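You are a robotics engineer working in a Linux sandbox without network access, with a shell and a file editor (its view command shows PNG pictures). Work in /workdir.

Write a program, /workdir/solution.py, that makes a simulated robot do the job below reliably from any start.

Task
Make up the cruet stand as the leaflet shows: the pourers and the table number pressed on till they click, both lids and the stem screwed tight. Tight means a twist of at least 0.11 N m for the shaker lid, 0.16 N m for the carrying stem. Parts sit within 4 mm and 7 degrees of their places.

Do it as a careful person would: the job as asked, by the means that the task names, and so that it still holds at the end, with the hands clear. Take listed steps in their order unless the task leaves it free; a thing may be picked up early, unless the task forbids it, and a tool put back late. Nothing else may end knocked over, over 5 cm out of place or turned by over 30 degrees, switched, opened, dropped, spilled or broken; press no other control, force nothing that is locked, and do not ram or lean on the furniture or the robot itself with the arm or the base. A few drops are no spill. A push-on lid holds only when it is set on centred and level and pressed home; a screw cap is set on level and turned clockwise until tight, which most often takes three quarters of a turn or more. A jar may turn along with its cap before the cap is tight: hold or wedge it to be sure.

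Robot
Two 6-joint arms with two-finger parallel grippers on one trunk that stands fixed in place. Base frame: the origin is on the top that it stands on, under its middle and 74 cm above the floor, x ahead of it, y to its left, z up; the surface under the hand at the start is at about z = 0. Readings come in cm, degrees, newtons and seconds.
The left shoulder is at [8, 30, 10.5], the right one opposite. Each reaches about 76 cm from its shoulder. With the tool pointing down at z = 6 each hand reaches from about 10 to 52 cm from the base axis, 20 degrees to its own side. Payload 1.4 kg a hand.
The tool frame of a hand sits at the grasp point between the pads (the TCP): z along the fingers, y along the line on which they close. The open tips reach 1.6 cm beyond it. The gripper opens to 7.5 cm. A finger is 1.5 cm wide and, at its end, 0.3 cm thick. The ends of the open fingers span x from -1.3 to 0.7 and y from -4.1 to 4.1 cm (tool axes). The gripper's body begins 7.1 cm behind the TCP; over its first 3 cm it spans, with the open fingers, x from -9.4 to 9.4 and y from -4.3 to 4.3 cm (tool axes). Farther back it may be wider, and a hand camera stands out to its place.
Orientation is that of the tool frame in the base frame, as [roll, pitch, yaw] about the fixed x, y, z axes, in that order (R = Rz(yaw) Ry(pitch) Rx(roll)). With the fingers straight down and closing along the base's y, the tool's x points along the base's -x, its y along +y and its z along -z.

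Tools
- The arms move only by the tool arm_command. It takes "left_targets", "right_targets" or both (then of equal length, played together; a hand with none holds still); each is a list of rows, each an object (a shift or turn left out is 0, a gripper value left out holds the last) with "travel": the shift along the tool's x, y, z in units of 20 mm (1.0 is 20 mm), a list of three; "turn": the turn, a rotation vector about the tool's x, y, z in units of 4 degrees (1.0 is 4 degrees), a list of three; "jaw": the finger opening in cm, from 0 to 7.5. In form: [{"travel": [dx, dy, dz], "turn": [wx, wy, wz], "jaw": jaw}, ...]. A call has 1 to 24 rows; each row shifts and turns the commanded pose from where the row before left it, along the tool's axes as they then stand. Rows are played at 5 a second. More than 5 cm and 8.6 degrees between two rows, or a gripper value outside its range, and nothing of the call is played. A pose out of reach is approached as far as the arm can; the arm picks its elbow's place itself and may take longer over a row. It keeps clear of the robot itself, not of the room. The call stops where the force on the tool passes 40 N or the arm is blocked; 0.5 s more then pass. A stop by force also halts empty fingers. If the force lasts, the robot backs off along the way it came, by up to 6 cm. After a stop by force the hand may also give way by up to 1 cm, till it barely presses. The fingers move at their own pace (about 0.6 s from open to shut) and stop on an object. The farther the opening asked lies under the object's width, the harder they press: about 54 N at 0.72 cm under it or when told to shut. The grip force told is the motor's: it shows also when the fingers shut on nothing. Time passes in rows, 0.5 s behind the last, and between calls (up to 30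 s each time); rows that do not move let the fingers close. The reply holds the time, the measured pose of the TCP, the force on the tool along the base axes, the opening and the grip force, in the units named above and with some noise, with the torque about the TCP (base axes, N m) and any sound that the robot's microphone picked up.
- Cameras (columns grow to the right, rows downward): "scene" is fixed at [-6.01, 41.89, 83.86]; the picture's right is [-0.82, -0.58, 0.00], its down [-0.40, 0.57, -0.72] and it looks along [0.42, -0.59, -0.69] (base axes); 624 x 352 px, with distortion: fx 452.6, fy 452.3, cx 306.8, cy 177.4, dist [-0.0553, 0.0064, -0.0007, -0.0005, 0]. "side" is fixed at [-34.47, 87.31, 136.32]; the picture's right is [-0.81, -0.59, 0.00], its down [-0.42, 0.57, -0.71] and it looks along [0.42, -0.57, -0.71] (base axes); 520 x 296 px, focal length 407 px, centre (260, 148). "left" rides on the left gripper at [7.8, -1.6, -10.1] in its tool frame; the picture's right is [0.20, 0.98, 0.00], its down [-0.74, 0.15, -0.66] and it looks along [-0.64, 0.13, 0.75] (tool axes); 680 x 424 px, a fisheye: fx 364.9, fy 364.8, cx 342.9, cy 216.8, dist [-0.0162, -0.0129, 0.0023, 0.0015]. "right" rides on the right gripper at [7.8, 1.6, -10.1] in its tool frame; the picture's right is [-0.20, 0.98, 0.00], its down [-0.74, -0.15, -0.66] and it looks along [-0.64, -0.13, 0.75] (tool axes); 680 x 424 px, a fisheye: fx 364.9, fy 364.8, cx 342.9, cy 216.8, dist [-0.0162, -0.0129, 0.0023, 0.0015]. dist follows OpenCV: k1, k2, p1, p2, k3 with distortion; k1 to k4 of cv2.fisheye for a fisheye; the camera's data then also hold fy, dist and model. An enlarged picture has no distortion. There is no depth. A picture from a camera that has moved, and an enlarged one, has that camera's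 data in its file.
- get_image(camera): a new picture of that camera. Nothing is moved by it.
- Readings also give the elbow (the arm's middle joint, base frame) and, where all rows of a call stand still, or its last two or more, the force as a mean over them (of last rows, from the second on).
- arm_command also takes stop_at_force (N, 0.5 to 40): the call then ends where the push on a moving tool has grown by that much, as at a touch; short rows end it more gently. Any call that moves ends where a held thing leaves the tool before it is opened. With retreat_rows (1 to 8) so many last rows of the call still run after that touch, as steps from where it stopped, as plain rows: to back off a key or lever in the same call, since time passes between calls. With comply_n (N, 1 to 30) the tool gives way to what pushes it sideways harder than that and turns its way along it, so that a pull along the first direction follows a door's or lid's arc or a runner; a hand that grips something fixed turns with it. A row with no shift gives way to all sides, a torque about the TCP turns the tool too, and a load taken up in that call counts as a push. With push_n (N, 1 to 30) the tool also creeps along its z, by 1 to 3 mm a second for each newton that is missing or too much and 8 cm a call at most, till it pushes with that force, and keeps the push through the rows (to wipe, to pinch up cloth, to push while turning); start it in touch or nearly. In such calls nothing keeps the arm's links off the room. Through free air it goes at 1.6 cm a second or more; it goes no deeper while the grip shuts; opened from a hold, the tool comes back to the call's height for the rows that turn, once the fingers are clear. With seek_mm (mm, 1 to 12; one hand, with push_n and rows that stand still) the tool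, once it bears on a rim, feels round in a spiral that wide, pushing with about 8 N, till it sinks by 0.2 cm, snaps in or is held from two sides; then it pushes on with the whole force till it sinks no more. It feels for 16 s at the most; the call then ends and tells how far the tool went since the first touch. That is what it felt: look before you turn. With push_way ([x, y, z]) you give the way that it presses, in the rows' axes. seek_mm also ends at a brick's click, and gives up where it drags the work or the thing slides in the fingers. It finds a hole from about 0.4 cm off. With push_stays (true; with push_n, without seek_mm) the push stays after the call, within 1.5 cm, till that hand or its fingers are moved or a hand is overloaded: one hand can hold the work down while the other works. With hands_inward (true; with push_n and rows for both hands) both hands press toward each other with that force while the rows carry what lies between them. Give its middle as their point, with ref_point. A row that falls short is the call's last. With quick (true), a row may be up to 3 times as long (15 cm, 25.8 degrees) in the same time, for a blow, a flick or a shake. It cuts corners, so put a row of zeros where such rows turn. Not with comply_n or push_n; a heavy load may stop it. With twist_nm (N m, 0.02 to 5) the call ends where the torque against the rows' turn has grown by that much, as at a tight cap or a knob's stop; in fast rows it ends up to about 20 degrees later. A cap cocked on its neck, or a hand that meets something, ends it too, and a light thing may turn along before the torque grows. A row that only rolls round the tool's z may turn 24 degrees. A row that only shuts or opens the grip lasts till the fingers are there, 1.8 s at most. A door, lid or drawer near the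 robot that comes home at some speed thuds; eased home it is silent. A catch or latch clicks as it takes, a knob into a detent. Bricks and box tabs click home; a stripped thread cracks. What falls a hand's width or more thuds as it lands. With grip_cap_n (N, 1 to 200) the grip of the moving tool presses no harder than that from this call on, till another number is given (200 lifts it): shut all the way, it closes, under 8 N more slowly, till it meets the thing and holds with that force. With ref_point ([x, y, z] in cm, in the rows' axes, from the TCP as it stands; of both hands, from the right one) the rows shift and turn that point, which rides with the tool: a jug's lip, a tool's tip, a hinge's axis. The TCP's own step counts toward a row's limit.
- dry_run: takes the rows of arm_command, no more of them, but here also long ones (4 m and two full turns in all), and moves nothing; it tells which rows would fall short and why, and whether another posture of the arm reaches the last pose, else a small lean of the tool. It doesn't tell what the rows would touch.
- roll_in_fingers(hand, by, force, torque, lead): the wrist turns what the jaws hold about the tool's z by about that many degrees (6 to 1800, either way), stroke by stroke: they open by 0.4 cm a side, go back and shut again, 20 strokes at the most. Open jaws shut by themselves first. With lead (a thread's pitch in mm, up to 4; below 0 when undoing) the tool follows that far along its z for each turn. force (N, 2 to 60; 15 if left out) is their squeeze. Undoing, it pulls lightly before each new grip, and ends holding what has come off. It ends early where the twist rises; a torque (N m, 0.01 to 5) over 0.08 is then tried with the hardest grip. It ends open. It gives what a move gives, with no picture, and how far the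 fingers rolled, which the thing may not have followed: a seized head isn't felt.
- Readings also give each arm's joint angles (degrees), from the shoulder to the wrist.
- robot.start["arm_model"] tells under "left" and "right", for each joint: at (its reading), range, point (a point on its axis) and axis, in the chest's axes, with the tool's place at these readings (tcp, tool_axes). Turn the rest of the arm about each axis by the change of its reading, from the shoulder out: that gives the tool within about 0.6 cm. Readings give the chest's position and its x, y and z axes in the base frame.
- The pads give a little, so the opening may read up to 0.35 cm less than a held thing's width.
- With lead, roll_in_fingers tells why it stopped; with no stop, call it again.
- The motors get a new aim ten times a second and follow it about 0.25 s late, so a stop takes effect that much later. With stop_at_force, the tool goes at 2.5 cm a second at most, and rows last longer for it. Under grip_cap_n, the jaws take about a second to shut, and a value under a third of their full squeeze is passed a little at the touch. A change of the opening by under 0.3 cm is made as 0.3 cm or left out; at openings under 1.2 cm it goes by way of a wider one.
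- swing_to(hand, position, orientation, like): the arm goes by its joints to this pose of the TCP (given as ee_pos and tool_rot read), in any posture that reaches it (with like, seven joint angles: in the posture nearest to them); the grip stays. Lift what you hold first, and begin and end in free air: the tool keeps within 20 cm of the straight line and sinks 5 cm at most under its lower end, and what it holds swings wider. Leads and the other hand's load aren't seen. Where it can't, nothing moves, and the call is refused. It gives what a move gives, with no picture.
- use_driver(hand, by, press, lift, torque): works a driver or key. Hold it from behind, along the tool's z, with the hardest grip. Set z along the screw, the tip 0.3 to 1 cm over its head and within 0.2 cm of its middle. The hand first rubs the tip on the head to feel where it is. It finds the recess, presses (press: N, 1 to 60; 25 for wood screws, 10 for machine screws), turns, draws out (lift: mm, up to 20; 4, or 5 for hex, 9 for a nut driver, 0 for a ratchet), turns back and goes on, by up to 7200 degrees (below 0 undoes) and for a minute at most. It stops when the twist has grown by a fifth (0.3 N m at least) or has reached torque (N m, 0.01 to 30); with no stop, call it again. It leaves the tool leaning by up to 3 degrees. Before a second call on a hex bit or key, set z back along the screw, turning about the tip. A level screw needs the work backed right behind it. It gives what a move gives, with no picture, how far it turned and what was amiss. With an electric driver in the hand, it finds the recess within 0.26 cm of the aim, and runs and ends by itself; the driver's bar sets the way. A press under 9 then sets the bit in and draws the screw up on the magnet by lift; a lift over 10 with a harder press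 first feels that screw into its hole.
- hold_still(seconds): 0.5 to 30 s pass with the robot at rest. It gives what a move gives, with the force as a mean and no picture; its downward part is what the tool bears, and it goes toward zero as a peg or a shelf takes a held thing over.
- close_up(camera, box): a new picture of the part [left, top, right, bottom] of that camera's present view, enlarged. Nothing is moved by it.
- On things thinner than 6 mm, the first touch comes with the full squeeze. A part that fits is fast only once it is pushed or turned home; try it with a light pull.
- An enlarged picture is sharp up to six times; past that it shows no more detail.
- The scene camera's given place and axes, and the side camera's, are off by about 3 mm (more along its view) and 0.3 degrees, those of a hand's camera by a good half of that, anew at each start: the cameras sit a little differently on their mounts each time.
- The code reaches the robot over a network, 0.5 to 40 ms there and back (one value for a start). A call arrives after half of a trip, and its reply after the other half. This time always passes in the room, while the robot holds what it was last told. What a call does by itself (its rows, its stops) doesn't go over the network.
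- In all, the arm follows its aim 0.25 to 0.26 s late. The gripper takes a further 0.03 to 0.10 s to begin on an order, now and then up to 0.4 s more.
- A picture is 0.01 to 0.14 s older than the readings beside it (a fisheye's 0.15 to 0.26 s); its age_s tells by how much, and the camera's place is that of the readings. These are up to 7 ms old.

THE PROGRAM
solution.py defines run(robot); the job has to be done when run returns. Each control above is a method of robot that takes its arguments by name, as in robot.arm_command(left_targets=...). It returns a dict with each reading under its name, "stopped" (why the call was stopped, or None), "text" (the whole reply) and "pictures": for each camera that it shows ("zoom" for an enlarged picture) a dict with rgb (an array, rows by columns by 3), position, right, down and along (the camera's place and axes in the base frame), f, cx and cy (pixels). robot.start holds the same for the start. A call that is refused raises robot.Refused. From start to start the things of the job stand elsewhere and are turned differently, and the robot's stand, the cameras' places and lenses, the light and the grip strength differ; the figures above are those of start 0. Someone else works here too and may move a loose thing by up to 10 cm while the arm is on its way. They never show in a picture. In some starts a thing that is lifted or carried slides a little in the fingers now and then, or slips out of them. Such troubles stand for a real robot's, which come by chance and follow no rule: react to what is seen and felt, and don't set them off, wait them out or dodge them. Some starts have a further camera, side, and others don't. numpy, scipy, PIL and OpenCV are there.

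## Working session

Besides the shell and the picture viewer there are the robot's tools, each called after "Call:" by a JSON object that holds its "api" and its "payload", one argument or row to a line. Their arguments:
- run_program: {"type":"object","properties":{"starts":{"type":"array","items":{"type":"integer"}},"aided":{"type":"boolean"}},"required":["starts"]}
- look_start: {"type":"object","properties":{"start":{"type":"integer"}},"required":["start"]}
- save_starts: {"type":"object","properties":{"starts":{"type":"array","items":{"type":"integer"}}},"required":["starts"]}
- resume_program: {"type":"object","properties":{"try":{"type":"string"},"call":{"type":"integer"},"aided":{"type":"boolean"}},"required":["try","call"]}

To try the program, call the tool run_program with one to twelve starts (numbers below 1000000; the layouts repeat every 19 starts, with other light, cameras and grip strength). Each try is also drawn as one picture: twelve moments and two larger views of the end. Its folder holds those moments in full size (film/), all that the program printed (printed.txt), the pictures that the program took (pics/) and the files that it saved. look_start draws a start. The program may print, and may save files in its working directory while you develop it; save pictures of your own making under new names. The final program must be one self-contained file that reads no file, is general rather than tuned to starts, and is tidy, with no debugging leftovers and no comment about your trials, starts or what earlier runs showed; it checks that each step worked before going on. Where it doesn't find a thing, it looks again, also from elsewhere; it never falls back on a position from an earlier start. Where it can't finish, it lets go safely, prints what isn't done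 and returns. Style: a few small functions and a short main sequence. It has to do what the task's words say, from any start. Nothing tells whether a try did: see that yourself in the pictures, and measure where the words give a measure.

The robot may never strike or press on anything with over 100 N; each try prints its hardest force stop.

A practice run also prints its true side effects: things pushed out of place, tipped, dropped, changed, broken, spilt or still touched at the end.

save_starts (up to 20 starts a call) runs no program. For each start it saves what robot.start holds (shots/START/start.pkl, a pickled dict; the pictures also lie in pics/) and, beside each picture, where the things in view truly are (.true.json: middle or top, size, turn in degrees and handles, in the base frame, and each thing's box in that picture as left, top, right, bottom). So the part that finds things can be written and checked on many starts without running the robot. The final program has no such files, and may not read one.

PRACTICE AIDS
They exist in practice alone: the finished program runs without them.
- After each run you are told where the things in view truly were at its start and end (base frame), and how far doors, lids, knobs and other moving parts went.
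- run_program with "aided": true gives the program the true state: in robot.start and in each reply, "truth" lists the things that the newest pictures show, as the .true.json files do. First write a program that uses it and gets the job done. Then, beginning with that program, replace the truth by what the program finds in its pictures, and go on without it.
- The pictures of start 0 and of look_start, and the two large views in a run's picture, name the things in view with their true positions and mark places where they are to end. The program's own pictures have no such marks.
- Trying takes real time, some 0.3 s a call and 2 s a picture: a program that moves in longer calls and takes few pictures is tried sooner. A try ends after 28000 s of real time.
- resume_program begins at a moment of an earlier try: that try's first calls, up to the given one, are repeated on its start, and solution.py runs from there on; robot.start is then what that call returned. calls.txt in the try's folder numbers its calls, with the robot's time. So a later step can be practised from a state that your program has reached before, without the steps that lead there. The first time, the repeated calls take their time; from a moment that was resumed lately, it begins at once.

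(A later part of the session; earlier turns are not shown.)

```bash
cd /workdir && cat src/m4_world.py
```

```text
# ---------------------------------------------------------------- what is known of the room

class Belief:
    """A Kalman filter over the errors of all bodies."""

    def __init__(self):
        self.cov, self.bodies = np.zeros((0, 0)), []

    def add(self, body, spread):
        slot = slice(len(self.cov), len(self.cov) + len(spread))
        self.cov = np.pad(self.cov, (0, len(spread)))
        self.cov[slot, slot] = np.diag(np.square(spread))
        self.bodies.append(body)
        return slot

    def whiten(self, rows, noise):
        """The root of a measurement's covariance, and the gain from the whitened measurement to the errors."""
        root = np.linalg.cholesky(rows @ self.cov @ rows.T + np.diag(np.square(noise)))
        return root, np.linalg.solve(root, rows @ self.cov).T

    def update(self, gain, u, share):
        self.cov -= gain @ share @ gain.T
        step = gain @ u
        for body in self.bodies:
            body.correct(step[body.slot])

    def state(self):
        return self.cov.copy(), [dict(vars(body)) for body in self.bodies]

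    def restore(self, state):
        self.cov = state[0].copy()
        for body, values in zip(self.bodies, state[1]):
            vars(body).update(values)

    def transform(self, slot, rows):
        self.cov[slot] = rows @ self.cov
        self.cov[:, slot] = self.cov @ rows.T


def spread(turn, at):
    return np.r_[np.ones(3) * turn, np.ones(3) * at]


class Body:
    """Something rigid whose pose on its parent is estimated."""

    def __init__(self, parent, local, doubt, shape=None, name=''):
        self.parent, self.local, self.shape, self.name, self.misses = parent, local, shape, name, 0
        self.belief = parent.belief if parent else Belief()
        self.slot = self.belief.add(self, doubt)

    @property
    def T(self):
        return self.parent.T @ self.local if self.parent else self.local

    def chain(self):
        """This body and all that carry it."""
        return [self] + (self.parent.chain() if self.parent else [])

    def correct(self, step):
        self.local = nudge(self.local, step)

    def motion(self):
        """How the errors turn and shift this body in the room."""
        rows = self.parent.motion() if self.parent else np.zeros((6, len(self.belief.cov)))
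        rows[:, self.slot] += adjoint(self.T)
        return rows

    def error(self, other):
        """How the errors turn and shift this body, in its own axes, against another."""
        return adjoint(inv(self.T)) @ (self.motion() - other.motion())

    def doubt(self, other):
        rows = self.error(other)
        return rows @ self.belief.cov @ rows.T

    def loosen(self, turn, at, about=None):
        """Allow for an unknown turn and shift of that size, in the room's axes or about some pose."""
        axes = adjoint(inv(self.T) @ (shift(*self.T[:3, 3]) if about is None else about))
        self.belief.cov[self.slot, self.slot] += axes * spread(turn, at) ** 2 @ axes.T

    def attach(self, parent):
        self.belief.transform(self.slot, self.error(parent))
        self.parent, self.local = parent, inv(parent.T) @ self.T

    def put(self, parent, local, turn, at):
        """Forget what was known of this body and start again from a pose."""
        self.belief.transform(self.slot, np.zeros((6, len(self.belief.cov))))
        self.parent, self.local, self.misses = parent, local, 0
        self.loosen(turn, at)

    def constrain(self, other, misfit, noise):
        """Take in that misfit(pose on the other body) is about zero."""
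        T = inv(other.T) @ self.T
        slope = np.array([misfit(nudge(T, step)) - misfit(T) for step in np.eye(6) / 1e3]).T * 1e3
        root, gain = self.belief.whiten(slope @ self.error(other), noise)
        self.belief.update(gain, np.linalg.solve(root, -misfit(T)), np.eye(len(root)))

    def distance(self, points):
        """From points to this body's solids; under zero within them."""
        P, nearest = apply(inv(self.T), points), np.full(len(points), 99.0)
        corners = self.shape.mesh.quads[::7, 0]
        near = ((P > corners.min(0) - 9) & (P < corners.max(0) + 9)).all(1)
        P = P[near]
        for s in self.shape.solids:
            x, y = np.abs(P[:, 0] - s.x) - s.half_x, np.abs(P[:, 1] - s.y) - s.half_y
            flat = outside(x, y) - s.radius
            flat = np.abs(flat) - s.wall if s.wall else flat
            nearest[near] = np.minimum(nearest[near], outside(flat, np.maximum(s.low - P[:, 2], P[:, 2] - s.high)))
        return nearest


def outside(a, b):
    return np.hypot(np.maximum(a, 0), np.maximum(b, 0)) + np.minimum(np.maximum(a, b), 0)


def read_pose(reply, hand):
    axes = Rotation.from_euler('xyz', reply[hand + '_tool_rot'], degrees=True).as_matrix()
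    return frame(axes, reply[hand + '_ee_pos'])


class Arm(Body):
    """An arm whose joints differ from their readings by an offset, a slope, their play and a slow drift."""
    PLAY = np.array([.22, .22, .22, .22, .22, .42])
    STIFFNESS = np.radians([80, 80, 80, 10, 10, 10])
    DRIFT = .4

    def __init__(self, robot, table, name):
        super().__init__(table, None, np.repeat([2, .6, .08, self.DRIFT], 6), name=name)
        self.robot, self.errors = robot, np.r_[np.zeros(12), self.PLAY, np.zeros(6)]
        self.base = np.r_[robot.start['arm_model'][name]['point'][0][:2], robot.start['chest position'][2]]
        self.fingers = {side: Body(self, np.eye(4), spread(.1, .02), shape) for side, shape in FINGERS.items()}
        self.read, self.lag = inverse(self.base, read_pose(robot.start, name)), np.zeros(6)
        self.held, self.shut, self.heard, self.side = None, False, '', np.sign(self.base[1])
        self.shy, self.mishaps = 0, []
        self.sense(robot.start)
        self.aim = self.given
        self.mount = inv(self.given) @ Picture(robot.start['pictures'][name]).given
        self.camera = Body(self, self.mount, spread(.17, (.13, .13, .22)), name=name)

    def lookout(self, towards):
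        """A high pose from which the hand's camera sees the table in that direction."""
        return forward(self.base, self.errors[:6] + [np.clip(towards, -70, 70), -10, 3, 83, 0, 0])[-1]

    @property
    def home(self):
        return self.lookout(25 * self.side)

    def spare(self, q):
        """How far joint angles are from the nearest end of a range."""
        return np.minimum(q - self.errors[:6] - LOW, HIGH - q + self.errors[:6]).min(-1)

    def terms(self, read, lag):
        return np.hstack([np.eye(6), np.diag((read - [0, 30, -10, 55, 0, 0]) / 40), np.diag(lag), np.eye(6)])

    @property
    def q(self):
        return self.read + self.terms(self.read, self.lag) @ self.errors

    @property
    def T(self):
        return forward(self.base, self.q)[-1]

    def correct(self, step):
        self.errors = self.errors + step

    def motion(self):
        joints = np.array([adjoint(T)[:, :3] @ axis for T, axis in zip(forward(self.base, self.q), AXES)]).T
        rows = np.zeros((6, len(self.belief.cov)))
        rows[:, self.slot] = joints @ self.terms(self.read, self.lag)
        return rows

    def drift(self, travel, more=0):
        """Allow for the errors having changed over so many degrees of travel, and by some more in each joint."""
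        keep, slot = np.exp(-travel / 50), slice(self.slot.stop - 6, self.slot.stop)
        self.errors = np.r_[self.errors[:-6], keep * self.errors[-6:]]
        self.belief.transform(slot, np.eye(len(self.belief.cov))[slot] * keep)
        self.belief.cov[slot, slot] += np.eye(6) * (self.DRIFT ** 2 * (1 - keep ** 2) + more ** 2)

    def sense(self, reply, corners=()):
        """Take in the readings after a move that went by these joint readings."""
        self.reply, self.given, self.jaw = reply, read_pose(reply, self.name), reply[self.name + '_grip_width']
        travel, before = 0, self.read
        for read in [*corners, inverse(self.base, self.given)]:
            self.lag = np.clip(self.lag - (read - self.read) / self.PLAY, -1, 1)
            travel, self.read = travel + length(read - self.read), read
        self.drift(travel, ((self.read - before) / 100) ** 2)
        for side, finger in self.fingers.items():
            finger.local = shift(y=side * self.jaw / 2)

    def reading_for(self, q, lag):
        return np.clip(q - self.terms(q - self.errors[:6], lag) @ self.errors, LOW + 1.5, HIGH - 1.5)

    def play(self, poses, corners=(), touching=False, **options):
        """Command poses, given as they would be read, and tell why the move ended early, if it did.
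        In free air the aim is then taken to be where the tool is. An arm that has met the other grows shy of it."""
        poses = spaced(np.concatenate([[self.aim], poses]))
        steps = change(np.concatenate([[self.aim], poses[:-1]]), poses)
        rows = [dict(travel=list(step[3:] / 2), turn=list(step[:3] / 4)) for step in steps]
        for first in range(0, len(rows), 24):
            reply = self.robot.arm_command(**{self.name + '_targets': rows[first:first + 24]}, **options)
            self.heard += reply.get('heard') or ''
            self.shy = min(self.shy + 1.5 * ('meet the other arm' in reply['text']), 6)
            short = re.search(r'out of reach.*?(\d+)', reply['text'])
            if stopped := reply['stopped'] or short and 'out of reach':
                poses, corners = poses[:first + int(short[1])] if short else poses, ()
                break
        self.sense(reply, corners)
        self.aim = poses[-1] if touching and not reply['stopped'] else self.given
        if self.held and self.jaw < self.held.shape.grip.width - 1:
            part, self.held = self.held, None
            part.put(self.parent, shift(*part.T[:2, 3]), 0, 0)
            self.grip(part.shape.grip.width)
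            raise Missing(part)
        return stopped

    def follow(self, corners, pace=2.5):
        """Move by the joints through true joint angles."""
        ways = np.diff([self.q, *corners], axis=0)
        reads = [self.reading_for(q, -np.clip(way / self.PLAY, -1, 1)) for q, way in zip(corners, ways)]
        poses = []
        for a, b in zip([self.read] + reads, reads):
            fine = forward(self.base, np.linspace(a, b, 9))[-1]
            steps = change(fine[:-1], fine[1:])
            count = int(12 * max(length(steps[:, 3:]).max() / pace, length(steps[:, :3]).max() / 7.5)) + 2
            eased = (1 - np.cos(np.linspace(0, np.pi, count + 1)[1:, None])) / 2
            poses += list(forward(self.base, a + eased * (b - a))[-1])
        stopped = self.play(np.array(poses + poses[-1:]), reads[:-1])
        if stopped and (stopped != 'out of reach' or length(self.q - corners[-1]) > 5):
            raise Trouble(f'the {self.name} arm was stopped: {stopped}')

    def pressing(self, q, at, way=-Z):
        """How far the joints' aims must be set off, per newton, for the tool to bear on a point."""
        levers = [np.cross(T[..., :3, :3] @ axis, at - T[..., :3, 3]) @ way
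                  for T, axis in zip(forward(self.base, q), AXES)]
        return np.stack(levers, -1) / 100 / self.STIFFNESS

    def line(self, goal, pace=.6, turn=5, pivot=None, press=None, way=-Z, **options):
        """Move the tool, or a pivot that rides with it, straight to a true pose. With press, it is in touch with
        something and comes to bear straight down with that many newtons."""
        offset = inv(self.T) @ (self.T if pivot is None else pivot)
        step = change(self.T @ offset, goal @ offset)
        count = int(max(length(step[3:]) / pace, length(step[:3]) / turn, 0 if press is None else 3)) + 1
        shares = np.r_[np.arange(1, count + 1) / count, 1][:, None]
        q = inverse(self.base, nudge(self.T @ offset, shares * step) @ inv(offset))
        reads = np.array([self.reading_for(a, np.clip(self.lag - (a - self.q) / self.PLAY, -1, 1)) for a in q])
        if press is not None:
            ramp, at = np.minimum(shares * count / 4, 1), (forward(self.base, q)[-1] @ offset)[:, :3, 3]
            reads += (1 - ramp) * (inverse(self.base, self.aim) - self.read) + ramp * press * self.pressing(q, at, way)
        return self.play(forward(self.base, reads)[-1], touching=press is not None, **options)

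    def settle(self, goal, way):
        """Come to a pose with every joint turning as it will when the tool goes on that way, which leaves no play."""
        q = inverse(self.base, goal)
        back = inverse(self.base, shift(*-way) @ goal) - q
        self.follow([q + np.where(back < -.15, np.minimum(back, -.9), np.maximum(back, .9)), q], pace=.8)

    def grip(self, jaw):
        self.shut = jaw == 0
        self.sense(self.robot.arm_command(**{self.name + '_targets': [dict(jaw=float(min(jaw, 7.5))), {}, {}]}))

    def bulk(self):
        return self.balls(self.q, self.jaw)

    def balls(self, q, jaw, fingers=True):
        """Balls (x, y, z, radius) that fill the hand, what it holds, and the links, at these joint angles."""
        hand = [(FINGER_BALLS + [0, jaw / 2, 0, 0]) * [1, side, 1, 1] for side in (-1, 1) if fingers]
        hand += [[[*self.mount[:3, 3] - 1.3 * self.mount[:3, 2], 2]], HAND_BALLS]
        if self.held and fingers:
            skin = self.held.shape.mesh.quads[:, 0]
            hand.append(np.pad(apply(self.held.local, skin[::len(skin) // 90 | 1]), ((0, 0), (0, 1))))
        frames = forward(self.base, q)
        groups = [(frames[-1], np.concatenate(hand))] + [(frames[i], balls) for i, balls in LINK_BALLS.items()]
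        centres = np.concatenate([apply(T, balls[:, :3]) for T, balls in groups], -2)
        radii = np.concatenate([balls[:, 3:] for _, balls in groups])
        return np.concatenate([centres, np.broadcast_to(radii, centres.shape[:-1] + (1,))], -1)


class Room:
    """The robot, its cameras and the things on the table."""

    def __init__(self, robot):
        self.robot, self.things = robot, []
        self.table = Body(None, np.eye(4), np.zeros(6))
        self.belief = self.table.belief
        self.arms = [Arm(robot, self.table, name) for name in ('left', 'right')]
        self.lenses = {name: Picture(data) for name, data in robot.start['pictures'].items()}
        self.scene = Body(self.table, self.lenses['scene'].given, spread(.3, (.3, .3, .5)), name='scene')
        self.cameras = [arm.camera for arm in self.arms] + [self.scene]

    def other(self, arm):
        return self.arms[arm is self.arms[0]]

    def view(self, camera, picture):
        """The estimated pose from which a picture was taken."""
        if camera is self.scene:
            return camera.T @ inv(self.lenses[camera.name].given) @ picture.given
        return camera.T @ inv(camera.parent.given @ camera.parent.mount) @ picture.given

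    def snap(self, camera, at=None, half=8):
        """A new picture; enlarged, if a point is given, to about half cm round it. None if that is not in view."""
        lens = self.lenses[camera.name]
        if at is None:
            return Picture(self.robot.get_image(camera=camera.name)['pictures'][camera.name], lens)
        Q = apply(inv(camera.T), at)
        uv, reach = lens.project(Q), max(half * lens.focal[0] / length(Q), 24)
        if Q[2] < 0 or not lens.inside(uv, 10):
            return None
        box = np.clip([uv - reach, uv + reach], 0, lens.size).astype(int).ravel().tolist()
        return Picture(self.robot.close_up(camera=camera.name, box=box)['pictures']['zoom'], lens)

    def stage(self, camera, picture):
        """The bodies in a picture with their meshes and poses, and what else hides them, in the camera's frame."""
        back, bodies = inv(self.view(camera, picture)), []
        for body in self.things + [finger for arm in self.arms for finger in arm.fingers.values()]:
            Q = apply(back @ body.T, body.shape.mesh.quads[::11, 0])
            if np.any((Q[:, 2] > 1) & picture.inside(picture.project(Q), -20)):
                bodies.append(body)
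        balls = np.concatenate([arm.balls(arm.q, 0, False) for arm in self.arms if arm is not camera.parent])
        return (bodies, [(body.shape.mesh, back @ body.T) for body in bodies],
                [(PALM, back @ arm.T) for arm in self.arms], np.c_[apply(back, balls[:, :3]), balls[:, 3]])

    def look(self, camera, at=None, half=8, picture=None):
        """Correct the belief by a picture. Gives, for each body that should be in view, how much of it was found."""
        picture = picture or self.snap(camera, at, half)
        bodies, placed, others, balls = self.stage(camera, picture) if picture else [[]] * 4
        if not bodies:
            return {}
        rows = np.concatenate([np.pad(body.error(camera), ((0, 1), (0, 0))) for body in bodies])
        noise = np.concatenate([np.r_[spread(.15, .02 + .0004 * length(T[:3, 3])),
                                      .4 + .015 * picture.focal[0] / length(T[:3, 3])] for _, T in placed])
        root, gain = self.belief.whiten(rows, noise)
        u, told, found, seen = fit(picture, placed, others, balls, root)
        self.belief.update(gain, u, np.eye(len(u)) - inv(np.eye(len(u)) + told))
        DBG.looked(self, camera, picture, bodies, found, seen, u)  # dbg
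        for body, share, amount in zip(bodies, found, seen):
            if amount > 20 or share > .4:
                body.misses = (body.misses + 1) * (share < .15)
        return {body: share for body, share, amount in zip(bodies, found, seen) if amount > 10}
```

```bash
cd /workdir && ls runs/032_start221/pics | tail -70 | tr '\n' ' '; echo; awk '{print $1,$2,$4}' runs/032_start221/calls.txt | sed -n 730,1130p | awk '{printf "%s%s ", ($3=="arm_command"?"":"["$1":"), ($3=="arm_command"?".":$3"]")}'; cat mont.py
```

```text
810_right.json 810_right.png 812_right.json 812_right.png 814_right.json 814_right.png 818_right.json 818_right.png 820_left.json 820_left.png 821_right.json 821_right.png 822_zoom.json 822_zoom.png 823_zoom.json 823_zoom.png 825_right.json 825_right.png 826_zoom.json 826_zoom.png 827_zoom.json 827_zoom.png 829_right.json 829_right.png 830_zoom.json 830_zoom.png 831_zoom.json 831_zoom.png 833_right.json 833_right.png 834_zoom.json 834_zoom.png 835_zoom.json 835_zoom.png 843_right.json 843_right.png 852_right.json 852_right.png 860_right.json 860_right.png 868_right.json 868_right.png 876_right.json 876_right.png 884_right.json 884_right.png 892_right.json 892_right.png 901_right.json 901_right.png 909_right.json 909_right.png 917_right.json 917_right.png 925_right.json 925_right.png 933_right.json 933_right.png 942_right.json 942_right.png 950_right.json 950_right.png 958_right.json 958_right.png 966_right.json 966_right.png 977_right.json 977_right.png 988_right.json 988_right.png 
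. . . [733:get_image] . . . . . . . . . . [744:get_image] . . . . . . . . . . . . . [758:get_image] [759:close_up] [760:close_up] . [762:get_image] . [764:get_image] . [766:get_image] . . . [770:get_image] . [772:get_image] [773:get_image] [774:close_up] [775:close_up] . [777:get_image] [778:close_up] [779:close_up] . [781:get_image] [782:close_up] [783:close_up] . [785:get_image] [786:close_up] [787:close_up] . . . . . . . [795:get_image] . . . . . . . [803:get_image] . . . . . . . [811:get_image] . . . . . . . [819:get_image] . . . . . . . [827:get_image] . . . . . . . [835:get_image] . . . . . . . [843:get_image] . . . . . . . [851:get_image] . . . . . . . [859:get_image] . . . . . . . [867:get_image] . . . . . . . [875:get_image] . . . . . . . [883:get_image] . . . . . . . [891:get_image] . . . . . . . [899:get_image] . . . . . . . [907:get_image] . . . . . . . [915:get_image] . . . . . . . . . . [926:get_image] . . . . . . . . . . [937:get_image] . . . . . . . . . . [948:get_image] . . . . . . . . . . [959:get_image] . . . . . . . . . . [970:get_image] . . . . . . . . . . [981:get_image] . . . . . . . . . . [992:get_image] . . . . . . . . . . [1003:get_image] . . . . . . . . . . [1014:get_image] . . . . . . . . . . [1025:get_image] . . . . . . . . . . [1036:get_image] . . . . . . . . . . [1047:get_image] . . . . . . . . . . [1058:get_image] . . . . . . . . . . [1069:get_image] . . . . . . . . . . . . . . . [1085:get_image] [1086:close_up] . [1088:get_image] . [1090:get_image] . . . [1094:get_image] . . . . [1099:get_image] [1100:get_image] [1101:close_up] [1102:close_up] . [1104:get_image] [1105:close_up] [1106:close_up] . [1108:get_image] [1109:close_up] [1110:close_up] [1111:get_image] [1112:close_up] [1113:close_up] . [1115:get_image] [1116:close_up] [1117:close_up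] . [1119:get_image] [1120:close_up] [1121:close_up] . [1123:get_image] [1124:close_up] [1125:close_up] . . . . . import sys, cv2, numpy as np
out=sys.argv[1]; cols=int(sys.argv[2]); sc=float(sys.argv[3]); fs=sys.argv[4:]
ims=[cv2.imread(f) for f in fs]
ims=[cv2.resize(i,None,fx=sc,fy=sc,interpolation=cv2.INTER_CUBIC if sc>1 else cv2.INTER_AREA) for i in ims]
h=max(i.shape[0] for i in ims); w=max(i.shape[1] for i in ims)
rows=(len(ims)+cols-1)//cols
M=np.zeros((rows*h,cols*w,3),np.uint8)
for k,(i,f) in enumerate(zip(ims,fs)):
    r,c=divmod(k,cols); M[r*h:r*h+i.shape[0],c*w:c*w+i.shape[1]]=i
    cv2.putText(M,f.split('/')[-1][:-4],(c*w+3,r*h+14),0,0.45,(0,255,255),1)
cv2.imwrite(out,M)
```

View /workdir/runs/032_start221/film.png

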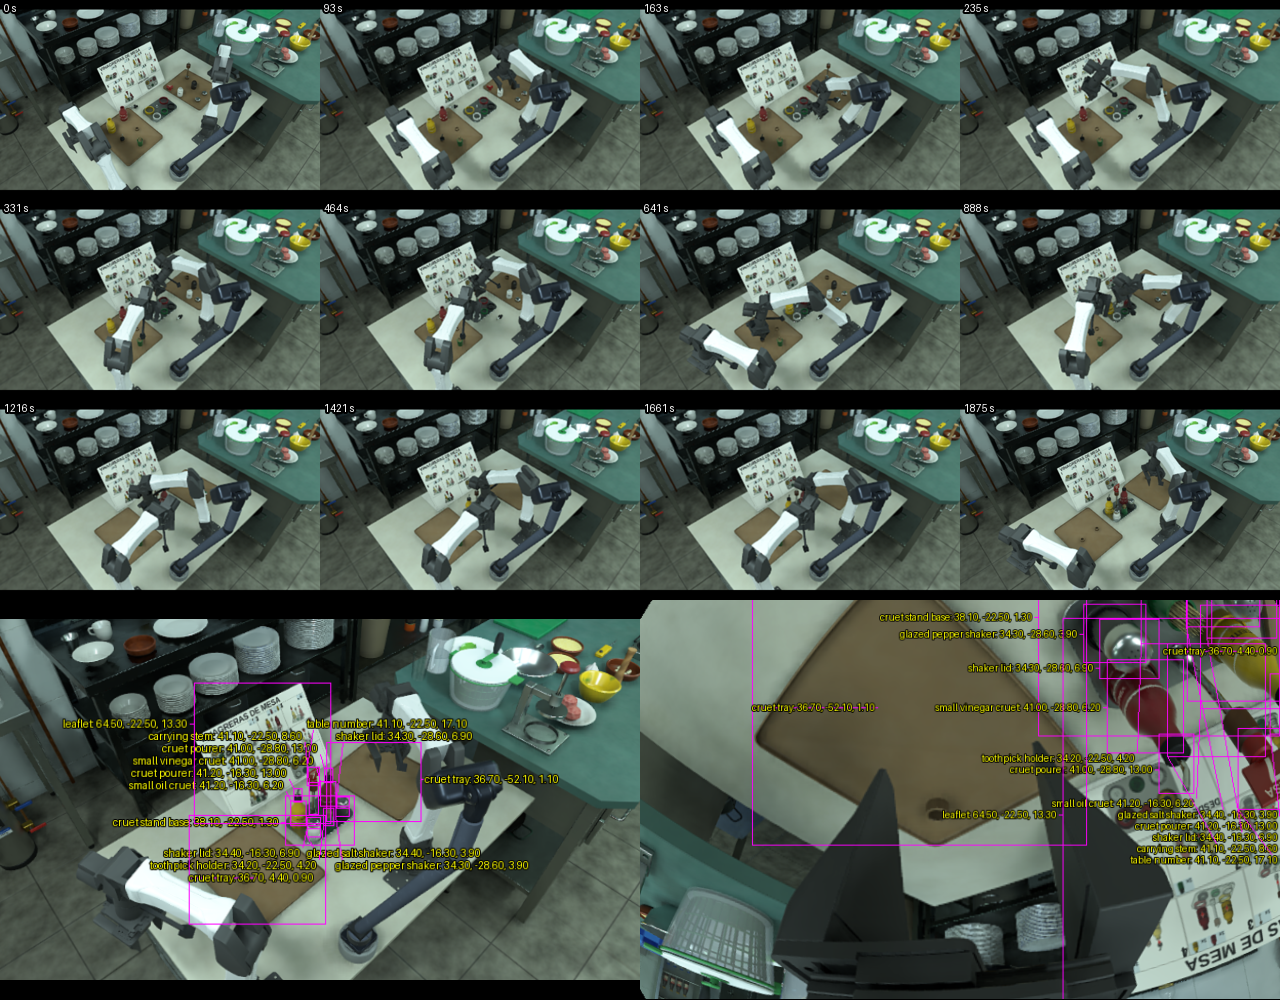

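```bash
cd /workdir && awk '{print $1,$2,$4}' runs/032_start216/calls.txt | sed -n 470,540p | awk '{printf "%s ", ($3=="arm_command"?".":"["$1":"$3" "$2"]")}'; echo; ls runs/032_start216/pics | grep png | tr '\n' ' ' | cut -c1-4000; cat tmp/lid.py; cat src/dbg.py
```

```text
. [471:close_up 853.3] [472:close_up 853.4] [473:close_up 853.6] . [475:get_image 858.6] . [477:get_image 861.6] . [479:get_image 864.7] . . . . . . . . [488:close_up 883.3] [489:close_up 883.4] [490:close_up 883.6] . [492:get_image 887.3] . [494:get_image 891.9] [495:close_up 892.5] [496:close_up 892.9] [497:close_up 893.2] [498:get_image 893.5] [499:get_image 894.0] [500:close_up 894.5] . [502:get_image 900.5] . [504:get_image 903.0] . [506:get_image 905.1] . [508:get_image 907.8] [509:close_up 908.3] . [511:get_image 923.2] . [513:get_image 927.2] . [515:get_image 930.4] . [517:get_image 934.6] [518:close_up 935.0] [519:close_up 935.1] . . [522:get_image 968.9] [523:close_up 969.0] . [525:get_image 971.1] . [527:get_image 973.5] . . . [531:get_image 979.4] . . . [535:get_image 992.2] [536:get_image 992.8] [537:close_up 992.9] [538:close_up 993.1] . [540:get_image 995.9] 
000_left.png 000_right.png 000_scene.png 000_side.png 001_zoom.png 002_zoom.png 003_zoom.png 009_left.png 011_left.png 014_right.png 016_right.png 017_zoom.png 018_zoom.png 019_zoom.png 023_left.png 024_right.png 025_zoom.png 027_right.png 028_zoom.png 030_zoom.png 033_right.png 034_zoom.png 035_zoom.png 037_right.png 039_right.png 044_right.png 055_right.png 056_zoom.png 060_left.png 061_right.png 062_zoom.png 063_right.png 064_zoom.png 067_right.png 068_zoom.png 070_right.png 072_right.png 074_right.png 079_right.png 089_right.png 090_zoom.png 095_right.png 096_zoom.png 098_right.png 101_right.png 105_right.png 110_left.png 111_right.png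 112_zoom.png 113_zoom.png 115_right.png 116_zoom.png 117_zoom.png 120_right.png 121_zoom.png 122_zoom.png 124_right.png 125_zoom.png 126_zoom.png 128_right.png 129_zoom.png 130_zoom.png 139_right.png 148_right.png 157_right.png 166_right.png 175_right.png 184_right.png 193_right.png 202_right.png 211_right.png 219_right.png 228_right.png 237_right.png 245_right.png 256_left.png 257_zoom.png 258_zoom.png 260_left.png 262_left.png 267_left.png 268_right.png 269_zoom.png 273_left.png 274_right.png 275_zoom.png 276_left.png 277_zoom.png 278_zoom.png 280_left.png 281_zoom.png 282_zoom.png 284_left.png 286_left.png 291_left.png 296_right.png 297_left.png 298_zoom.png 299_zoom.png 301_left.png 302_zoom.png 303_zoom.png 306_left.png 307_zoom.png 308_zoom.png 310_left.png 311_zoom.png 312_zoom.png 314_left.png 315_zoom.png 316_zoom.png 322_left.png 323_zoom.png 324_zoom.png 330_right.png 331_zoom.png 332_zoom.png 334_right.png 336_right.png 340_right.png 345_left.png 346_right.png 347_zoom.png 348_zoom.png 350_right.png 351_zoom.png 352_zoom.png 354_right.png 355_zoom.png 356_zoom.png 358_right.png 359_zoom.png 360_zoom.png 366_right.png 367_zoom.png 368_zoom.png 372_left.png 373_zoom.png 374_zoom.png 376_left.png 378_left.png 382_left.png 386_right.png 387_left.png 388_zoom.png 389_zoom.png 391_left.png 392_zoom.png 393_zoom.png 395_left.png 396_zoom.png 397_zoom.png 399_left.png 400_zoom.png 401_zoom.png 415_left.png 417_right.png 419_zoom.png 420_zoom.png 421_zoom.png 425_zoom.png 426_zoom.png 427_zoom.png 430_left.png 432_left.png 441_zoom.png 442_zoom.png 443_zoom.png 447_zoom.png 448_zoom.png 449_zoom.png 452_left.png 453_right.png 454_zoom.png 455_right.png 456_zoom.png 462_left.png 463_zoom.png 465_left.png 467_left.png 469_left.png 474_left.png 478_right.png 479_left.png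 480_zoom.png 481_zoom.png 483_left.png 484_zoom.png 485_zoom.png 487_left.png 488_zoom.png 489_zoom.png 491_left.png 492_zoom.png 493_zoom.png 508_right.png 510_left.png 512_zoom.png 513_zoom.png 514_zoom.png 516_right.png 518_right.png 520_right.png 530_zoom.png 531_zoom.png 532_zoom.png 534_left.png 536_right.png 537_zoom.png 538_zoom.png 539_zoom.png 540_left.png 541_right.png 542_zoom.png 544_left.png 546_left.png 548_right.png 550_right.png 551_zoom.png 553_left.png 556_left.png 558_right.png 560_right.png 561_zoom.png 562_zoom.png 565_right.png 566_zoom.png 568_right.png 570_right.png 575_right.png 579_left.png 580_right.png 581_zoom.png 582_zoom.png 584_right.png 585_zoom.png 586_zoom.png 588_right.png 589_zoom.png 590_zoom.png 592_right.png 593_zoom.png 594_zoom.png 600_right.png 601_zoom.png 602_zoom.png 606_right.png 607_zoom.png 608_zoom.png 610_right.png 613_right.png 617_right.png 620_left.png 621_right.png 622_zoom.png 623_zoom.png 625_right.png 626_zoom.png 627_zoom.png 629_right.png 630_zoom.png 631_zoom.png 633_right.png 634_zoom.png 635_zoom.png 641_right.png 642_zoom.png 643_zoom.png 648_left.png 649_zoom.png 652_left.png 654_left.png 658_left.png 662_right.png 663_left.png 664_zoom.png 665_zoom.png 667_left.png 668_zoom.png 669_zoom.png 671_left.png 672_zoom.png 673_zoom.png 675_left.png 676_zoom.png 677_zoom.png 685_left.png 694_left.png 702_left.png 710_left.png 721_left.png 733_left.png 746_right.png 747_zoom.png 748_zoom.png 750_right.png 752_right.png 753_right.png 754_zoom.png 755_zoom.png 757_right
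import sys,re,numpy as np
for f in sys.argv[1:]:
    cur=None; out=[]
    for l in open(f+'/log.txt'):
        if 'PLAN' in l:
            cur=None
            if ' lid ' in l: w=l.split(); cur=dict(n=w[2],arm=w[5],lean=w[6],sweep=int(w[7]),r=[],m=[]); out.append(cur)
        elif cur and re.search('## (turned|wedged)',l):
            y=re.findall(r'\] (-?\d+) \d+ \|',l)
            if len(y)==2: cur['r'].append(int(y[0])-int(y[1]))
            if 'wedged' in l: cur['m'].append(round(np.mean(eval(re.search(r'wedged (\[.*?\])',l)[1])[1:]),2).item()); cur['F']=re.search(r'\] (\[.*?\])',l[l.index('wedged'):])[1]
    for c in out:
        if c['r']:
            r=np.unwrap(c['r'],period=360); print(f[-7:],c['n'],c['arm'],c['lean'],c['sweep'],'total',r[0]+c['sweep']-r[-1],(r[-7:]-r[-1]).astype(int),c['m'][-5:],c.get('F'))
import builtins, pickle, time
np.set_printoptions(precision=2, suppress=True, linewidth=200)
class DBG:
    truth = []; n = 0; keep = True; dump = False; last = {}; t = 0; calls = 0; pics = []
    NAMES = {'stand': 'cruet stand base', 'oil': 'small oil cruet', 'vinegar': 'small vinegar cruet', 'salt': 'glazed salt shaker', 'pepper': 'glazed pepper shaker',
             'holder': 'toothpick holder', 'pourer': 'cruet pourer', 'lid': 'shaker lid', 'stem': 'carrying stem', 'number': 'table number', 'tray': 'cruet tray'}
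    @staticmethod
    def log(*a):
        with open('log.txt', 'a') as f: builtins.print(f'[{DBG.calls}|{DBG.t:.0f}]', *a, file=f)
    @staticmethod
    def true(body):
        key = next((k for k in DBG.NAMES if k in body.name.split(' ')), None)
        c = [t for t in DBG.truth if key and t['name'] == DBG.NAMES[key] and 'size' in t]
        if not c: return None
        return min(c, key=lambda t: length(apply(body.T, [0, 0, t['size'][2] / 2]) - t['centre']))
    @staticmethod
    def err(body):
        t = DBG.true(body)
        return '' if t is None else '%s tilt %.0f/%s' % (np.round(apply(body.T, [0, 0, t['size'][2] / 2]) - t['centre'], 2), tilt(body.T), t['tilt'])
    @staticmethod
    def looked(room, camera, p, bodies, found, seen, u):
        DBG.n += 1
        DBG.log('look', DBG.n, camera.name, '|u|=%.1f' % length(u), ' '.join('%s:%.2f/%d' % (b.name.replace(' ', '_') or 'f', f, s) for b, f, s in zip(bodies, found, seen) if s > 3))
        if DBG.keep:
            b, placed, others, balls = room.stage(camera, p)
            R = p.render(placed + others, balls)
            if DBG.dump: pickle.dump(({**p.__dict__, 'rgb': p.rgb.astype(np.uint8), 'tints': None}, [(x.name, T) for x, (_, T) in zip(b, placed)], [T for _, T in others], balls), open('d%03d.pkl' % DBG.n, 'wb'))
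            im = (255 * (p.rgb[:, :, ::-1] / 255) ** .7).astype(np.uint8).copy()
            for m, T in placed:
                for x in p.outline(m, T, R)[1]: cv2.circle(im, tuple(np.rint(x * 16).astype(int).tolist()), 11, (255, 255, 0), -1, cv2.LINE_AA, 4)
            cv2.imwrite('v%03d_%s.jpg' % (DBG.n, camera.name), im, [1, 88])
    @staticmethod
    def located(thing, q, T):
        b = copy(thing); b.parent, b.local = None, T
        others = [a for a, B in DBG.best if length(middle(thing.shape, B) - middle(thing.shape, T)) > 3]
        t = DBG.true(b)
        DBG.log('located', thing.name, '%.2f/%.2f' % (q, max(others + [0])), DBG.err(b) or T[:3, 3], 'axis %.0f' % heading(T[:3, 2]) if tilt(T) > 45 else 'yaw %.0f' % heading(T[:3, 0]), t and t['yaw'])
    @staticmethod
    def show(tag, arm, *parts):
        DBG.log('  ##', tag, arm.reply[arm.name+'_force'], arm.reply[arm.name+'_moment'], 'z %.2f' % arm.given[2,3], arm.jaw, *['%s %d %d |' % (t['centre'], t['yaw'], t['tilt']) for p in parts if (t := DBG.true(p))], DBG.err(parts[0]))
    @staticmethod
    def save(room, thing, views, area):
        for v in views:
            if not hasattr(v.picture, 'id'):
                v.picture.id = DBG.saved = getattr(DBG, 'saved', 0) + 1
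                pickle.dump(({**v.picture.__dict__, 'rgb': v.picture.rgb.astype(np.uint8), 'tints': None, 'hues': None}, v.back, [(0 if m is PALM else 1 if m is FINGERS[1].mesh else -1, T) for m, T in v.hands], v.balls), open('p%03d.pkl' % DBG.saved, 'wb'))
        with open('spots.pkl', 'ab') as f: pickle.dump((thing.name, [v.picture.id for v in views], area, [(t.name, t.T) for t in room.things], DBG.truth), f)
    @staticmethod
    def trouble(room, trouble):
        DBG.log('TROUBLE', trouble)
        with open('troubles.pkl', 'ab') as f: pickle.dump((DBG.calls, str(trouble), [(t.name, t.T, t.parent.name) for t in room.things], [(a.q, a.jaw) for a in room.arms], DBG.truth), f)
    @staticmethod
    def noway(room, arm, goal):
        ends = np.array([arm.q, inverse(arm.base, goal)]); g = gaps(arm, ends, arm.jaw, room.things, room.other(arm).bulk())
        names = ['table', 'foot'] + [t.name for t in room.things if t is not arm.held] + ['other', 'self']
        DBG.log('  NOWAY', arm.name, *ends.round(), [[(n, round(x, 1)) for n, x in zip(names, r.tolist()) if x < 2.5] for r in g])
        with open('noway.pkl', 'ab') as f: pickle.dump((DBG.calls, arm.name, goal, [(t.name, t.T, t.parent.name) for t in room.things], [(a.q, a.jaw, a.shy, a.held and a.held.name) for a in room.arms]), f)
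    @staticmethod
    def final(room):
        things = DBG.things
        room.snap(room.scene, things['stand'].T[:3, 3] + 6 * Z, 16)
        for camera in room.cameras: room.snap(camera)
        S = DBG.true(things['stand'])
        if S: DBG.log('FINAL', S['centre'], S['yaw'], *['\n   %s %s' % (p.name, (t := DBG.true(p)) and (apply(inv(shift(*S['centre'][:2]) @ spin(Z, S['yaw'] + 90)), t['centre']).round(1), t['yaw'] - S['yaw'], t['tilt'])) for p, _ in steps(things)])
    drops = []; room = None; script = {}
    @staticmethod
    def spout(room, part, shots, angle=None):
        stand = part.chain()[-2]
        t, S = DBG.true(part), DBG.true(stand)
        true = t and S and (t['yaw'] - S['yaw'] + 180) % 360 - 180
        data = []
        for camera, p in shots:
            b, placed, others, balls = room.stage(camera, p)
            data.append((camera.name, {**p.__dict__, 'rgb': p.rgb.astype(np.uint8), 'tints': None, 'hues': None}, inv(room.view(camera, p)), [(x.name, T) for x, (_, T) in zip(b, placed)], [T for _, T in others], balls))
        with open('spouts.pkl', 'ab') as f: pickle.dump((DBG.calls, part.name, part.T, stand.T, true, t, data), f)
        DBG.log('SPOUT', part.name, 'true', true, 'seen', angle and np.array(angle), 'cruet', (c := DBG.true(part.parent)) and (c['centre'], c['yaw'], c['tilt']), 'stand', S and (S['centre'], S['yaw']))
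        if angle is None:
            todo = DBG.script.setdefault(part.name, [(14, -9), (-25, 6)][len(DBG.script) % 2][::-1] + ())
            DBG.script[part.name] = todo[:-1]
            return true - (todo[-1] if todo else 0)
    @staticmethod
    def inject(f, k, kw):
        for arm in DBG.room.arms if DBG.room and k == 'arm_command' else ():
            key = arm.name + '_targets'
            if arm.held and arm.held.name in DBG.drops and len(kw.get(key, ())) >= 6 and len(kw) == 1 and DBG.rng.random() < .6:
                DBG.drops.remove(arm.held.name)
                f(**{key: kw[key][:DBG.rng.integers(2, len(kw[key]))]})
                f(**{key: [dict(jaw=min(arm.jaw + .8, 7.5)), {}]})
                r = dict(f(**{key: [dict(jaw=0.)]})); r['stopped'] = 'the held thing has left the tool'
                DBG.log('DROPPED', arm.held.name, r[arm.name + '_ee_pos'], r[arm.name + '_grip_width'], r.get('heard'))
                return r
    @staticmethod
    def wrap(robot):
        class W:
            def __getattr__(s, k):
                f = getattr(robot, k)
                if not callable(f) or k == 'Refused': return f
                def g(**kw):
                    r = DBG.inject(f, k, kw) or f(**kw); DBG.calls += 1
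                    if r.get('truth'):
                        names = {t['name'] for t in r['truth']}
                        DBG.truth = r['truth'] + [t for t in DBG.truth if t['name'] not in names or (t['name'] in ('cruet tray', 'cruet pourer', 'shaker lid') and sum(u['name'] == t['name'] for u in r['truth']) < 2 and all(length(np.subtract(t['centre'], u['centre'])) > 2.5 for u in r['truth'] if u['name'] == t['name']))][:14]
                    DBG.t = r.get('time', DBG.t)
                    if k not in ('get_image', 'close_up'):
                        extra = {a: v for a, v in r.items() if not a.startswith(('left_', 'right_', 'chest')) and a not in ('text', 'truth', 'pictures', 'time') and v is not None and 'joints allow' not in a and not a.startswith(('stops so', 'stopped in'))}
                        opts = {a: v for a, v in kw.items() if not a.endswith('targets') and a != 'push_way'}
                        if extra or set(opts) - {'grip_cap_n'}:
                            h = 'left' if 'left_targets' in kw else 'right'
                            DBG.log('  call', h[0], opts, 'pos', r.get(h + '_ee_pos'), 'F', r.get(h + '_force'), 'M', r.get(h + '_moment'), extra)
                    return r
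                return g
        DBG.truth = robot.start.get('truth', [])
        return W()
```

```bash
cd /workdir && cat src/m5_plan.py
```

```text
# ---------------------------------------------------------------- planning

def gaps(arm, q, jaw, things, theirs=None, graded=False):
    """The room left, at each row of joint angles, to the table, the arm's foot, each thing, another arm's balls and
    the arm's links. Graded, it is counted in units of the likely error, which grows away from the fingertips."""
    balls = arm.balls(q, jaw)
    points, radii = balls[..., :3].reshape(-1, 3), balls[..., 3].ravel()
    tip = forward(arm.base, q[0])[-1] @ shift(z=1.6)
    scale = np.minimum(.2 + .06 * length(balls[0, :, :3] - tip[:3, 3]), 1.4) if graded else 1
    x, y, z = np.abs(points - arm.base * [1, 1, 0]).T
    foot = np.minimum(outside(outside(x - 3.5, y - 10) - 2, z - 8.5), outside(np.hypot(x, y) - 8, z - 18))
    found = [np.where(radii < 4.4, points[:, 2], 99), np.where(radii < 3.4, foot, 99)]
    found += [thing.distance(points) for thing in things if thing is not arm.held]
    if theirs is not None:
        theirs, apart = np.r_[theirs[::2], theirs[theirs[:, 3] > 1.9]], np.full(len(points), 99.0)
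        near = cdist(points, theirs[::5, :3]).min(1) < 20
        apart[near] = (cdist(points[near], theirs[:, :3]) - theirs[:, 3]).min(1)
        found.append(.7 * (apart - arm.shy) + .3 * radii)
    found = (np.array(found) - radii).reshape(len(found), len(q), -1)
    found = np.where(found > 0, found / scale, found).min(2).T
    lens = balls[:, 2 * len(FINGER_BALLS), None]
    links = balls[:, -sum(map(len, LINK_BALLS.values())):-len(LINK_BALLS[3])]
    return np.c_[found, (length(links[..., :3] - lens[..., :3]) - links[..., 3] - lens[..., 3]).min(1)]


def effort(arm, poses, jaw, things, theirs=None):
    """The cost of each run of tool poses (the last axis of runs but two): high if it grazes something or begins
    where a step has gone wrong, infinite if it collides or is out of reach."""
    q = inverse(arm.base, poses)
    spare = arm.spare(q).min(-1)
    cost, able = np.full(spare.shape, np.inf), (spare > 4) & (np.abs(np.diff(q, axis=-2)).max((-1, -2), initial=0) < 60)
    if able.any():
        free = gaps(arm, q[able].reshape(-1, 6), jaw, things, theirs, True).reshape(able.sum(), q.shape[-2], -1).min(1)
        tight = 3 * np.exp(-free.clip(0)) + 25 * (.4 - free).clip(0) + 130 * (-free).clip(0)
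        cost[able] = np.where(free.min(1) > -.5, tight.sum(1) + 2 * np.exp(-spare[able] / 8), np.inf)
    for T in arm.mishaps:
        cost += 4 * np.exp(-np.sum(((poses[..., 0, :, :] - T) / [.5, .5, .5, 7]) ** 2, (-1, -2)))
    return cost


def detours(arm, ends, scatter):
    """Joint angles that a path may lead through: straight over its ends, or scattered about the way between them."""
    if not scatter:
        tools = forward(arm.base, ends)[-1]
        ways = Z - np.multiply.outer([0, .6], unit((tools[:, :3, 3] - arm.base) * [1, 1, 0]))
        return inverse(arm.base, frame(np.eye(3), np.multiply.outer([4, 9, 14, 19], ways)) @ tools).reshape(-1, 6)
    blend = ends[0] + np.clip(RANDOM.uniform(-.5, 1.5, (150, 1)), 0, 1) * (ends[1] - ends[0])
    T = forward(arm.base, blend)[-1]
    T[:, :3, :3] = spin(Z, RANDOM.normal(0, 15 * scatter, 150))[:, :3, :3] @ T[:, :3, :3]
    T[:, :3, 3] += scatter * RANDOM.normal([-2, 0, 8], [4, 4, 4], (150, 3))
    bent = blend + scatter * RANDOM.normal([0, -8, 0, -5, 0, 0], 10, (150, 6))
    return RANDOM.permutation(np.r_[inverse(arm.base, T), bent])


def route(room, arm, goal):
    """Corners of a free joint path to a pose, found in a road map. What is held upright stays so."""
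    ends = np.array([arm.q, inverse(arm.base, goal)])
    clearance = partial(gaps, arm, jaw=arm.jaw, things=room.things, theirs=room.other(arm).bulk())
    at_ends, tools = clearance(ends), forward(arm.base, ends)[-1]
    upright = arm.held and (tilt(tools @ arm.held.local) < 15).all()

    def allowed(q):
        T = forward(arm.base, q)[-1]
        gone = cdist(T[:, :3, 3], tools[:, :3, 3]) + cdist(q, ends) / 8
        need = np.minimum(at_ends - .25 + .12 * gone[..., None], margin).min(1)
        fine = (clearance(q) > need).all(1) & (arm.spare(q) > min(3, arm.spare(ends).min() - .1))
        return fine & (tilt(T @ arm.held.local) < slant) if upright else fine

    if at_ends[1, -2] < 2:
        return None
    overhead = detours(arm, ends, 0)
    for scatter, margin, slant in (0, 2.5, 16), (.6, 2.5, 16), (1.2, 2.5, 16), (0, 1.4, 28), (1, 1.4, 28), (2, 1.4, 28):
        fresh = np.r_[overhead, detours(arm, ends, scatter)] if scatter else overhead
        nodes = np.r_[ends, fresh[allowed(fresh)][:80]]
        if path := shortest(nodes, lambda a, b: allowed(np.linspace(a, b, int(length(b - a) / 2.5) + 3)).all()):
            return nodes[path]


def shortest(nodes, passable):
    """The way from the first node to the second. Its legs are tested only as they come into question."""
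    weighed = nodes * [1, 1, 1, .7, .5, .4]
    cost, tested = cdist(weighed, weighed) + 6, set()
    for _ in range(2 * len(nodes) + 150):
        before, path = dijkstra(cost, indices=1, return_predecessors=True)[1], [0]
        if before[0] < 0:
            return None
        while path[-1] != 1:
            path.append(before[path[-1]])
        for a, b in sorted(set(zip(path, path[1:])) - tested, key=min):
            if not passable(nodes[a], nodes[b]):
                cost[a, b] = cost[b, a] = np.inf
                break
            tested.add((a, b))
        else:
            return path[1:]


def travel(room, arm, goal, short=0, may_ask=True):
    """Go to a pose, or stop so many cm short of it. The other arm is drawn back if it is in the way."""
    if length(change(arm.T, goal)) < .3:
        return
    corners = route(room, arm, goal)
    if corners is None and may_ask and not room.other(arm).shut:
        travel(room, room.other(arm), room.other(arm).home, may_ask=False)
        corners = route(room, arm, goal)
    if corners is None:
        DBG.noway(room, arm, goal)  # dbg
        raise Trouble(f'no free way for the {arm.name} arm')
    if short:
        legs = np.linspace([arm.q, *corners[:-1]], corners, 30, axis=1)
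        far = np.argwhere(length(forward(arm.base, legs)[-1][..., :3, 3] - goal[:3, 3]) > short)
        corners = [*corners[:far[-1, 0]], legs[tuple(far[-1])]] if len(far) else []
    if len(corners):
        arm.follow(corners, pace=2 if arm.held else 3.5)


def grasps(part, leans, T=np.eye(4)):
    """Tool poses in a part's frame, by lean and yaw. If it lies at pose T, one yaw closes the fingers level."""
    height, depth, _, yaws = part.shape.grip
    yaws = yaws + heading(T[2]) * (len(yaws) > 2)
    return shift(z=height) @ leaning(yaws, np.reshape(leans, (-1, 1))) @ shift(-.15, 0, -depth)


def opening(part):
    return part.shape.grip.width + 1.7


def way_in(tool):
    """The direction in which a hand comes to a grasp."""
    return unit(tool[..., :3, 2] - .5 * Z)


def coming(tool, steps=(0, 1.5, 3, 5)):
    """The tool's poses on its way to a grasp."""
    return frame(np.eye(3), -way_in(tool)[..., None, :] * np.reshape(steps, (-1, 1))) @ tool[..., None, :, :]


def rising(tool, steps=(0, 2, 4.5)):
    return shift(z=np.array(steps)) @ tool[..., None, :, :]


GAZE = unit(np.array([0, -.22, 1]))  # The way in which a hand's camera looks past its fingers.


def viewpoint(room, arm, target, busy):
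    """A pose from which an arm's camera sees a point well, across the other arm's line of sight and out of the way
    of the poses at which that arm is busy."""
    choices = itertools.product(range(-150, 151, 15), (5, 20, 35, 50), (26, 34, 42), (0, -.5, .5))
    yaw, lean, far, sideways = np.array(list(choices)).T
    tools, in_view = leaning(yaw, lean), far[:, None] * unit(GAZE + sideways[:, None] * X)
    tools[:, :3, 3] = target - apply(tools @ arm.mount, in_view[:, None])[:, 0]
    tools = np.r_[[arm.T], tools]
    cost = effort(arm, tools[:, None], 7.5, room.things, room.other(arm).bulk())
    tools, cost = tools[cost < np.inf], cost[cost < np.inf]
    if not len(tools):
        return arm.T
    q, eyes, other = inverse(arm.base, tools), tools @ arm.mount, room.other(arm)
    sight = unit(target - eyes[:, :3, 3])
    lines = (target - sight[:, None] * np.linspace(3.5, 22, 14)[:, None]).reshape(-1, 3)
    clear = np.min([thing.distance(lines) for thing in room.things], 0).reshape(len(q), -1).min(1)
    aside = length(np.einsum('ijk,ij->ik', eyes[:, :3, :3], sight) - GAZE)
    cost += length(target - eyes[:, :3, 3]) / 25 + 60 * aside ** 4 + 3 * np.exp(-clear) + .6 * (length(q - arm.q) > 1)
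    cost += 4 * np.exp(-gaps(arm, q, 7.5, room.things).min(1) / 2.5) + 2 * (sight[:, 2] > -.3)
    mine, theirs = arm.balls(q, 7.5)[:, ::3], other.balls(inverse(other.base, np.array([*busy, other.T])), other.jaw)
    some, hand = theirs[:, ::3].reshape(-1, 4), theirs[0]
    apart = (cdist(mine[..., :3].reshape(-1, 3), some[:, :3]) - some[:, 3]).min(1).reshape(len(q), -1)
    clear = (cdist(lines, hand[:, :3]) - hand[:, 3]).min(1).reshape(len(q), -1).min(1)
    along = sight @ unit(target - (busy[0] @ other.mount)[:3, 3])
    cost += 20 * np.exp((other.shy - (apart - mine[..., 3]).min(1)) / 3) + 2 * np.exp(-clear.clip(0)) + 3 * along ** 2
    return tools[cost.argmin()]


Seat = namedtuple('Seat', 'on local depth press twist thread', defaults=(0, 0, 0, 0))
Holds = namedtuple('Holds', 'cost tools q sweeps')
Plan = namedtuple('Plan', 'cost arm lean pick place sweep seat')
LEANS = np.arange(-150, 151, 5)


def seat_pose(seat, height=0.0):
    return shift(z=height) @ seat.on.T @ seat.local


def score(candidate):
    return candidate[0]


def working(arm, tools, seat, jaw, things, theirs):
    """For tool poses by lean and yaw, the cost of pressing or screwing from each, and the stroke to screw with."""
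    cost = effort(arm, tools[..., None, :, :], jaw, things, theirs)
    q = inverse(arm.base, tools[cost < np.inf])
    if len(q):
        offset = seat.press * arm.pressing(q, seat_pose(seat)[:3, 3])
        able = (arm.spare(q + offset) > 2) & (gaps(arm, q + offset, jaw, [])[:, -1] > 1.5)
        cost[cost < np.inf] += np.where(able, (length(offset) / 14) ** 2, np.inf)
    counts = np.arange(11 if seat.twist else 1)[:, None, None]
    runs = np.cumsum([np.roll(cost, n, 1) for n in counts.flat], 0) / (counts + 1)
    runs += bool(seat.twist) * 20 / (counts + .01)
    return runs.min(0), 15 * runs.argmin(0)


def holds(room, things, part, seat, wanted=True):
    """By arm, lean and yaw, the ways to take or leave a part at a seat among these things, the other arm at home."""
    T, ghost, jaw, found = seat_pose(seat), copy(part), opening(part), []
    ghost.parent, ghost.local = None, T
    tools, others = T @ grasps(part, LEANS, T), [thing for thing in things if thing.name != part.name]
    for arm, leans in zip(room.arms, np.broadcast_to(wanted, (2, len(LEANS)))):
        other = room.other(arm)
        theirs = other.balls(inverse(other.base, other.home), 7.5)
        fair = leans[:, None] & (np.abs(tools[..., 2, 1]) < .55) & (tools[..., 2, 2] < .4)
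        cost, (work, sweeps) = np.full(fair.shape, np.inf), (0, 0 * fair)
        cost[fair] = (effort(arm, coming(tools[fair]), jaw, others + [ghost], theirs)
                      + effort(arm, rising(tools[fair]), jaw, others))
        if seat.press:
            work, sweeps = working(arm, tools, seat, jaw, others, theirs)
        found.append([cost + work, tools, inverse(arm.base, tools), sweeps])
    return Holds(*map(np.array, zip(*found)))


def carry(room, first, second, seat):
    """The best plan that joins the holds at two seats."""
    a, k, i, j = np.nonzero((first.cost[..., None] + second.cost[..., None, :]) < np.inf)
    swing = (first.q[a, k, i] - second.q[a, k, j]) / [150, 150, 150, 150, 90, 110]
    cost = (first.cost[a, k, i] + second.cost[a, k, j] + np.sum(swing ** 2 + swing ** 4, 1)
            + np.abs(np.abs(LEANS[k]) - 20) / 60)
    if not len(cost):
        return Plan(np.inf, *[None] * 6)
    a, k, i, j = [index[cost.argmin()] for index in (a, k, i, j)]
    return Plan(cost.min(), room.arms[a], LEANS[k], first.tools[a, k, i], second.tools[a, k, j],
                second.sweeps[a, k, j], seat)


def rests(room, part):
    """Seats on the bare table between the arms. What comes in a socket is too slim to stand there."""
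    places = np.array(list(itertools.product(range(20, 45, 4), range(-30, 31, 4), [.2])))
    places = places[np.min([thing.distance(places) for thing in room.things if thing is not part], 0) > 3.9]
    leans = list(part.shape.tilts)[bool(part.shape.socket):]
    for place, lean in itertools.product(places[::len(places) // 14 + 1], leans):
        for yaw in range(0, 360 if lean % 180 else 180 if part.shape.turns else 1, 30):
            yield Seat(room.table, shift(*place[:2]) @ spin(Z, yaw) @ resting(part.shape, lean)[0])


def plan_move(room, part, seat, later=()):
    """How to take a part to its seat, or first to a rest where it can be gripped anew.
    If the part's turn has not come yet, later are the things as they will stand by then."""
    here = Seat(room.table, part.T)
    now, then, end = [holds(room, things or room.things, part, place)
                      for things, place in (((), here), (later, here), (later, seat))]
    best = carry(room, then, end, seat)
    if best.cost > (12 if tilt(part.T) > 45 else 45):
        choices = [(seat._replace(press=0, twist=0), then, later or room.things)]
        for rest, start, things in choices + [(rest, now, [*room.things, *later]) for rest in rests(room, part)]:
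            there = holds(room, things, part, rest, np.minimum(start.cost, end.cost).min(2) < np.inf)
            plan = carry(room, start, there, rest)
            best = min(best, plan._replace(cost=plan.cost + carry(room, there, end, seat).cost), key=score)
    if best.cost == np.inf:
        raise Trouble(f'no way to take the {part.name}')
    return best
```

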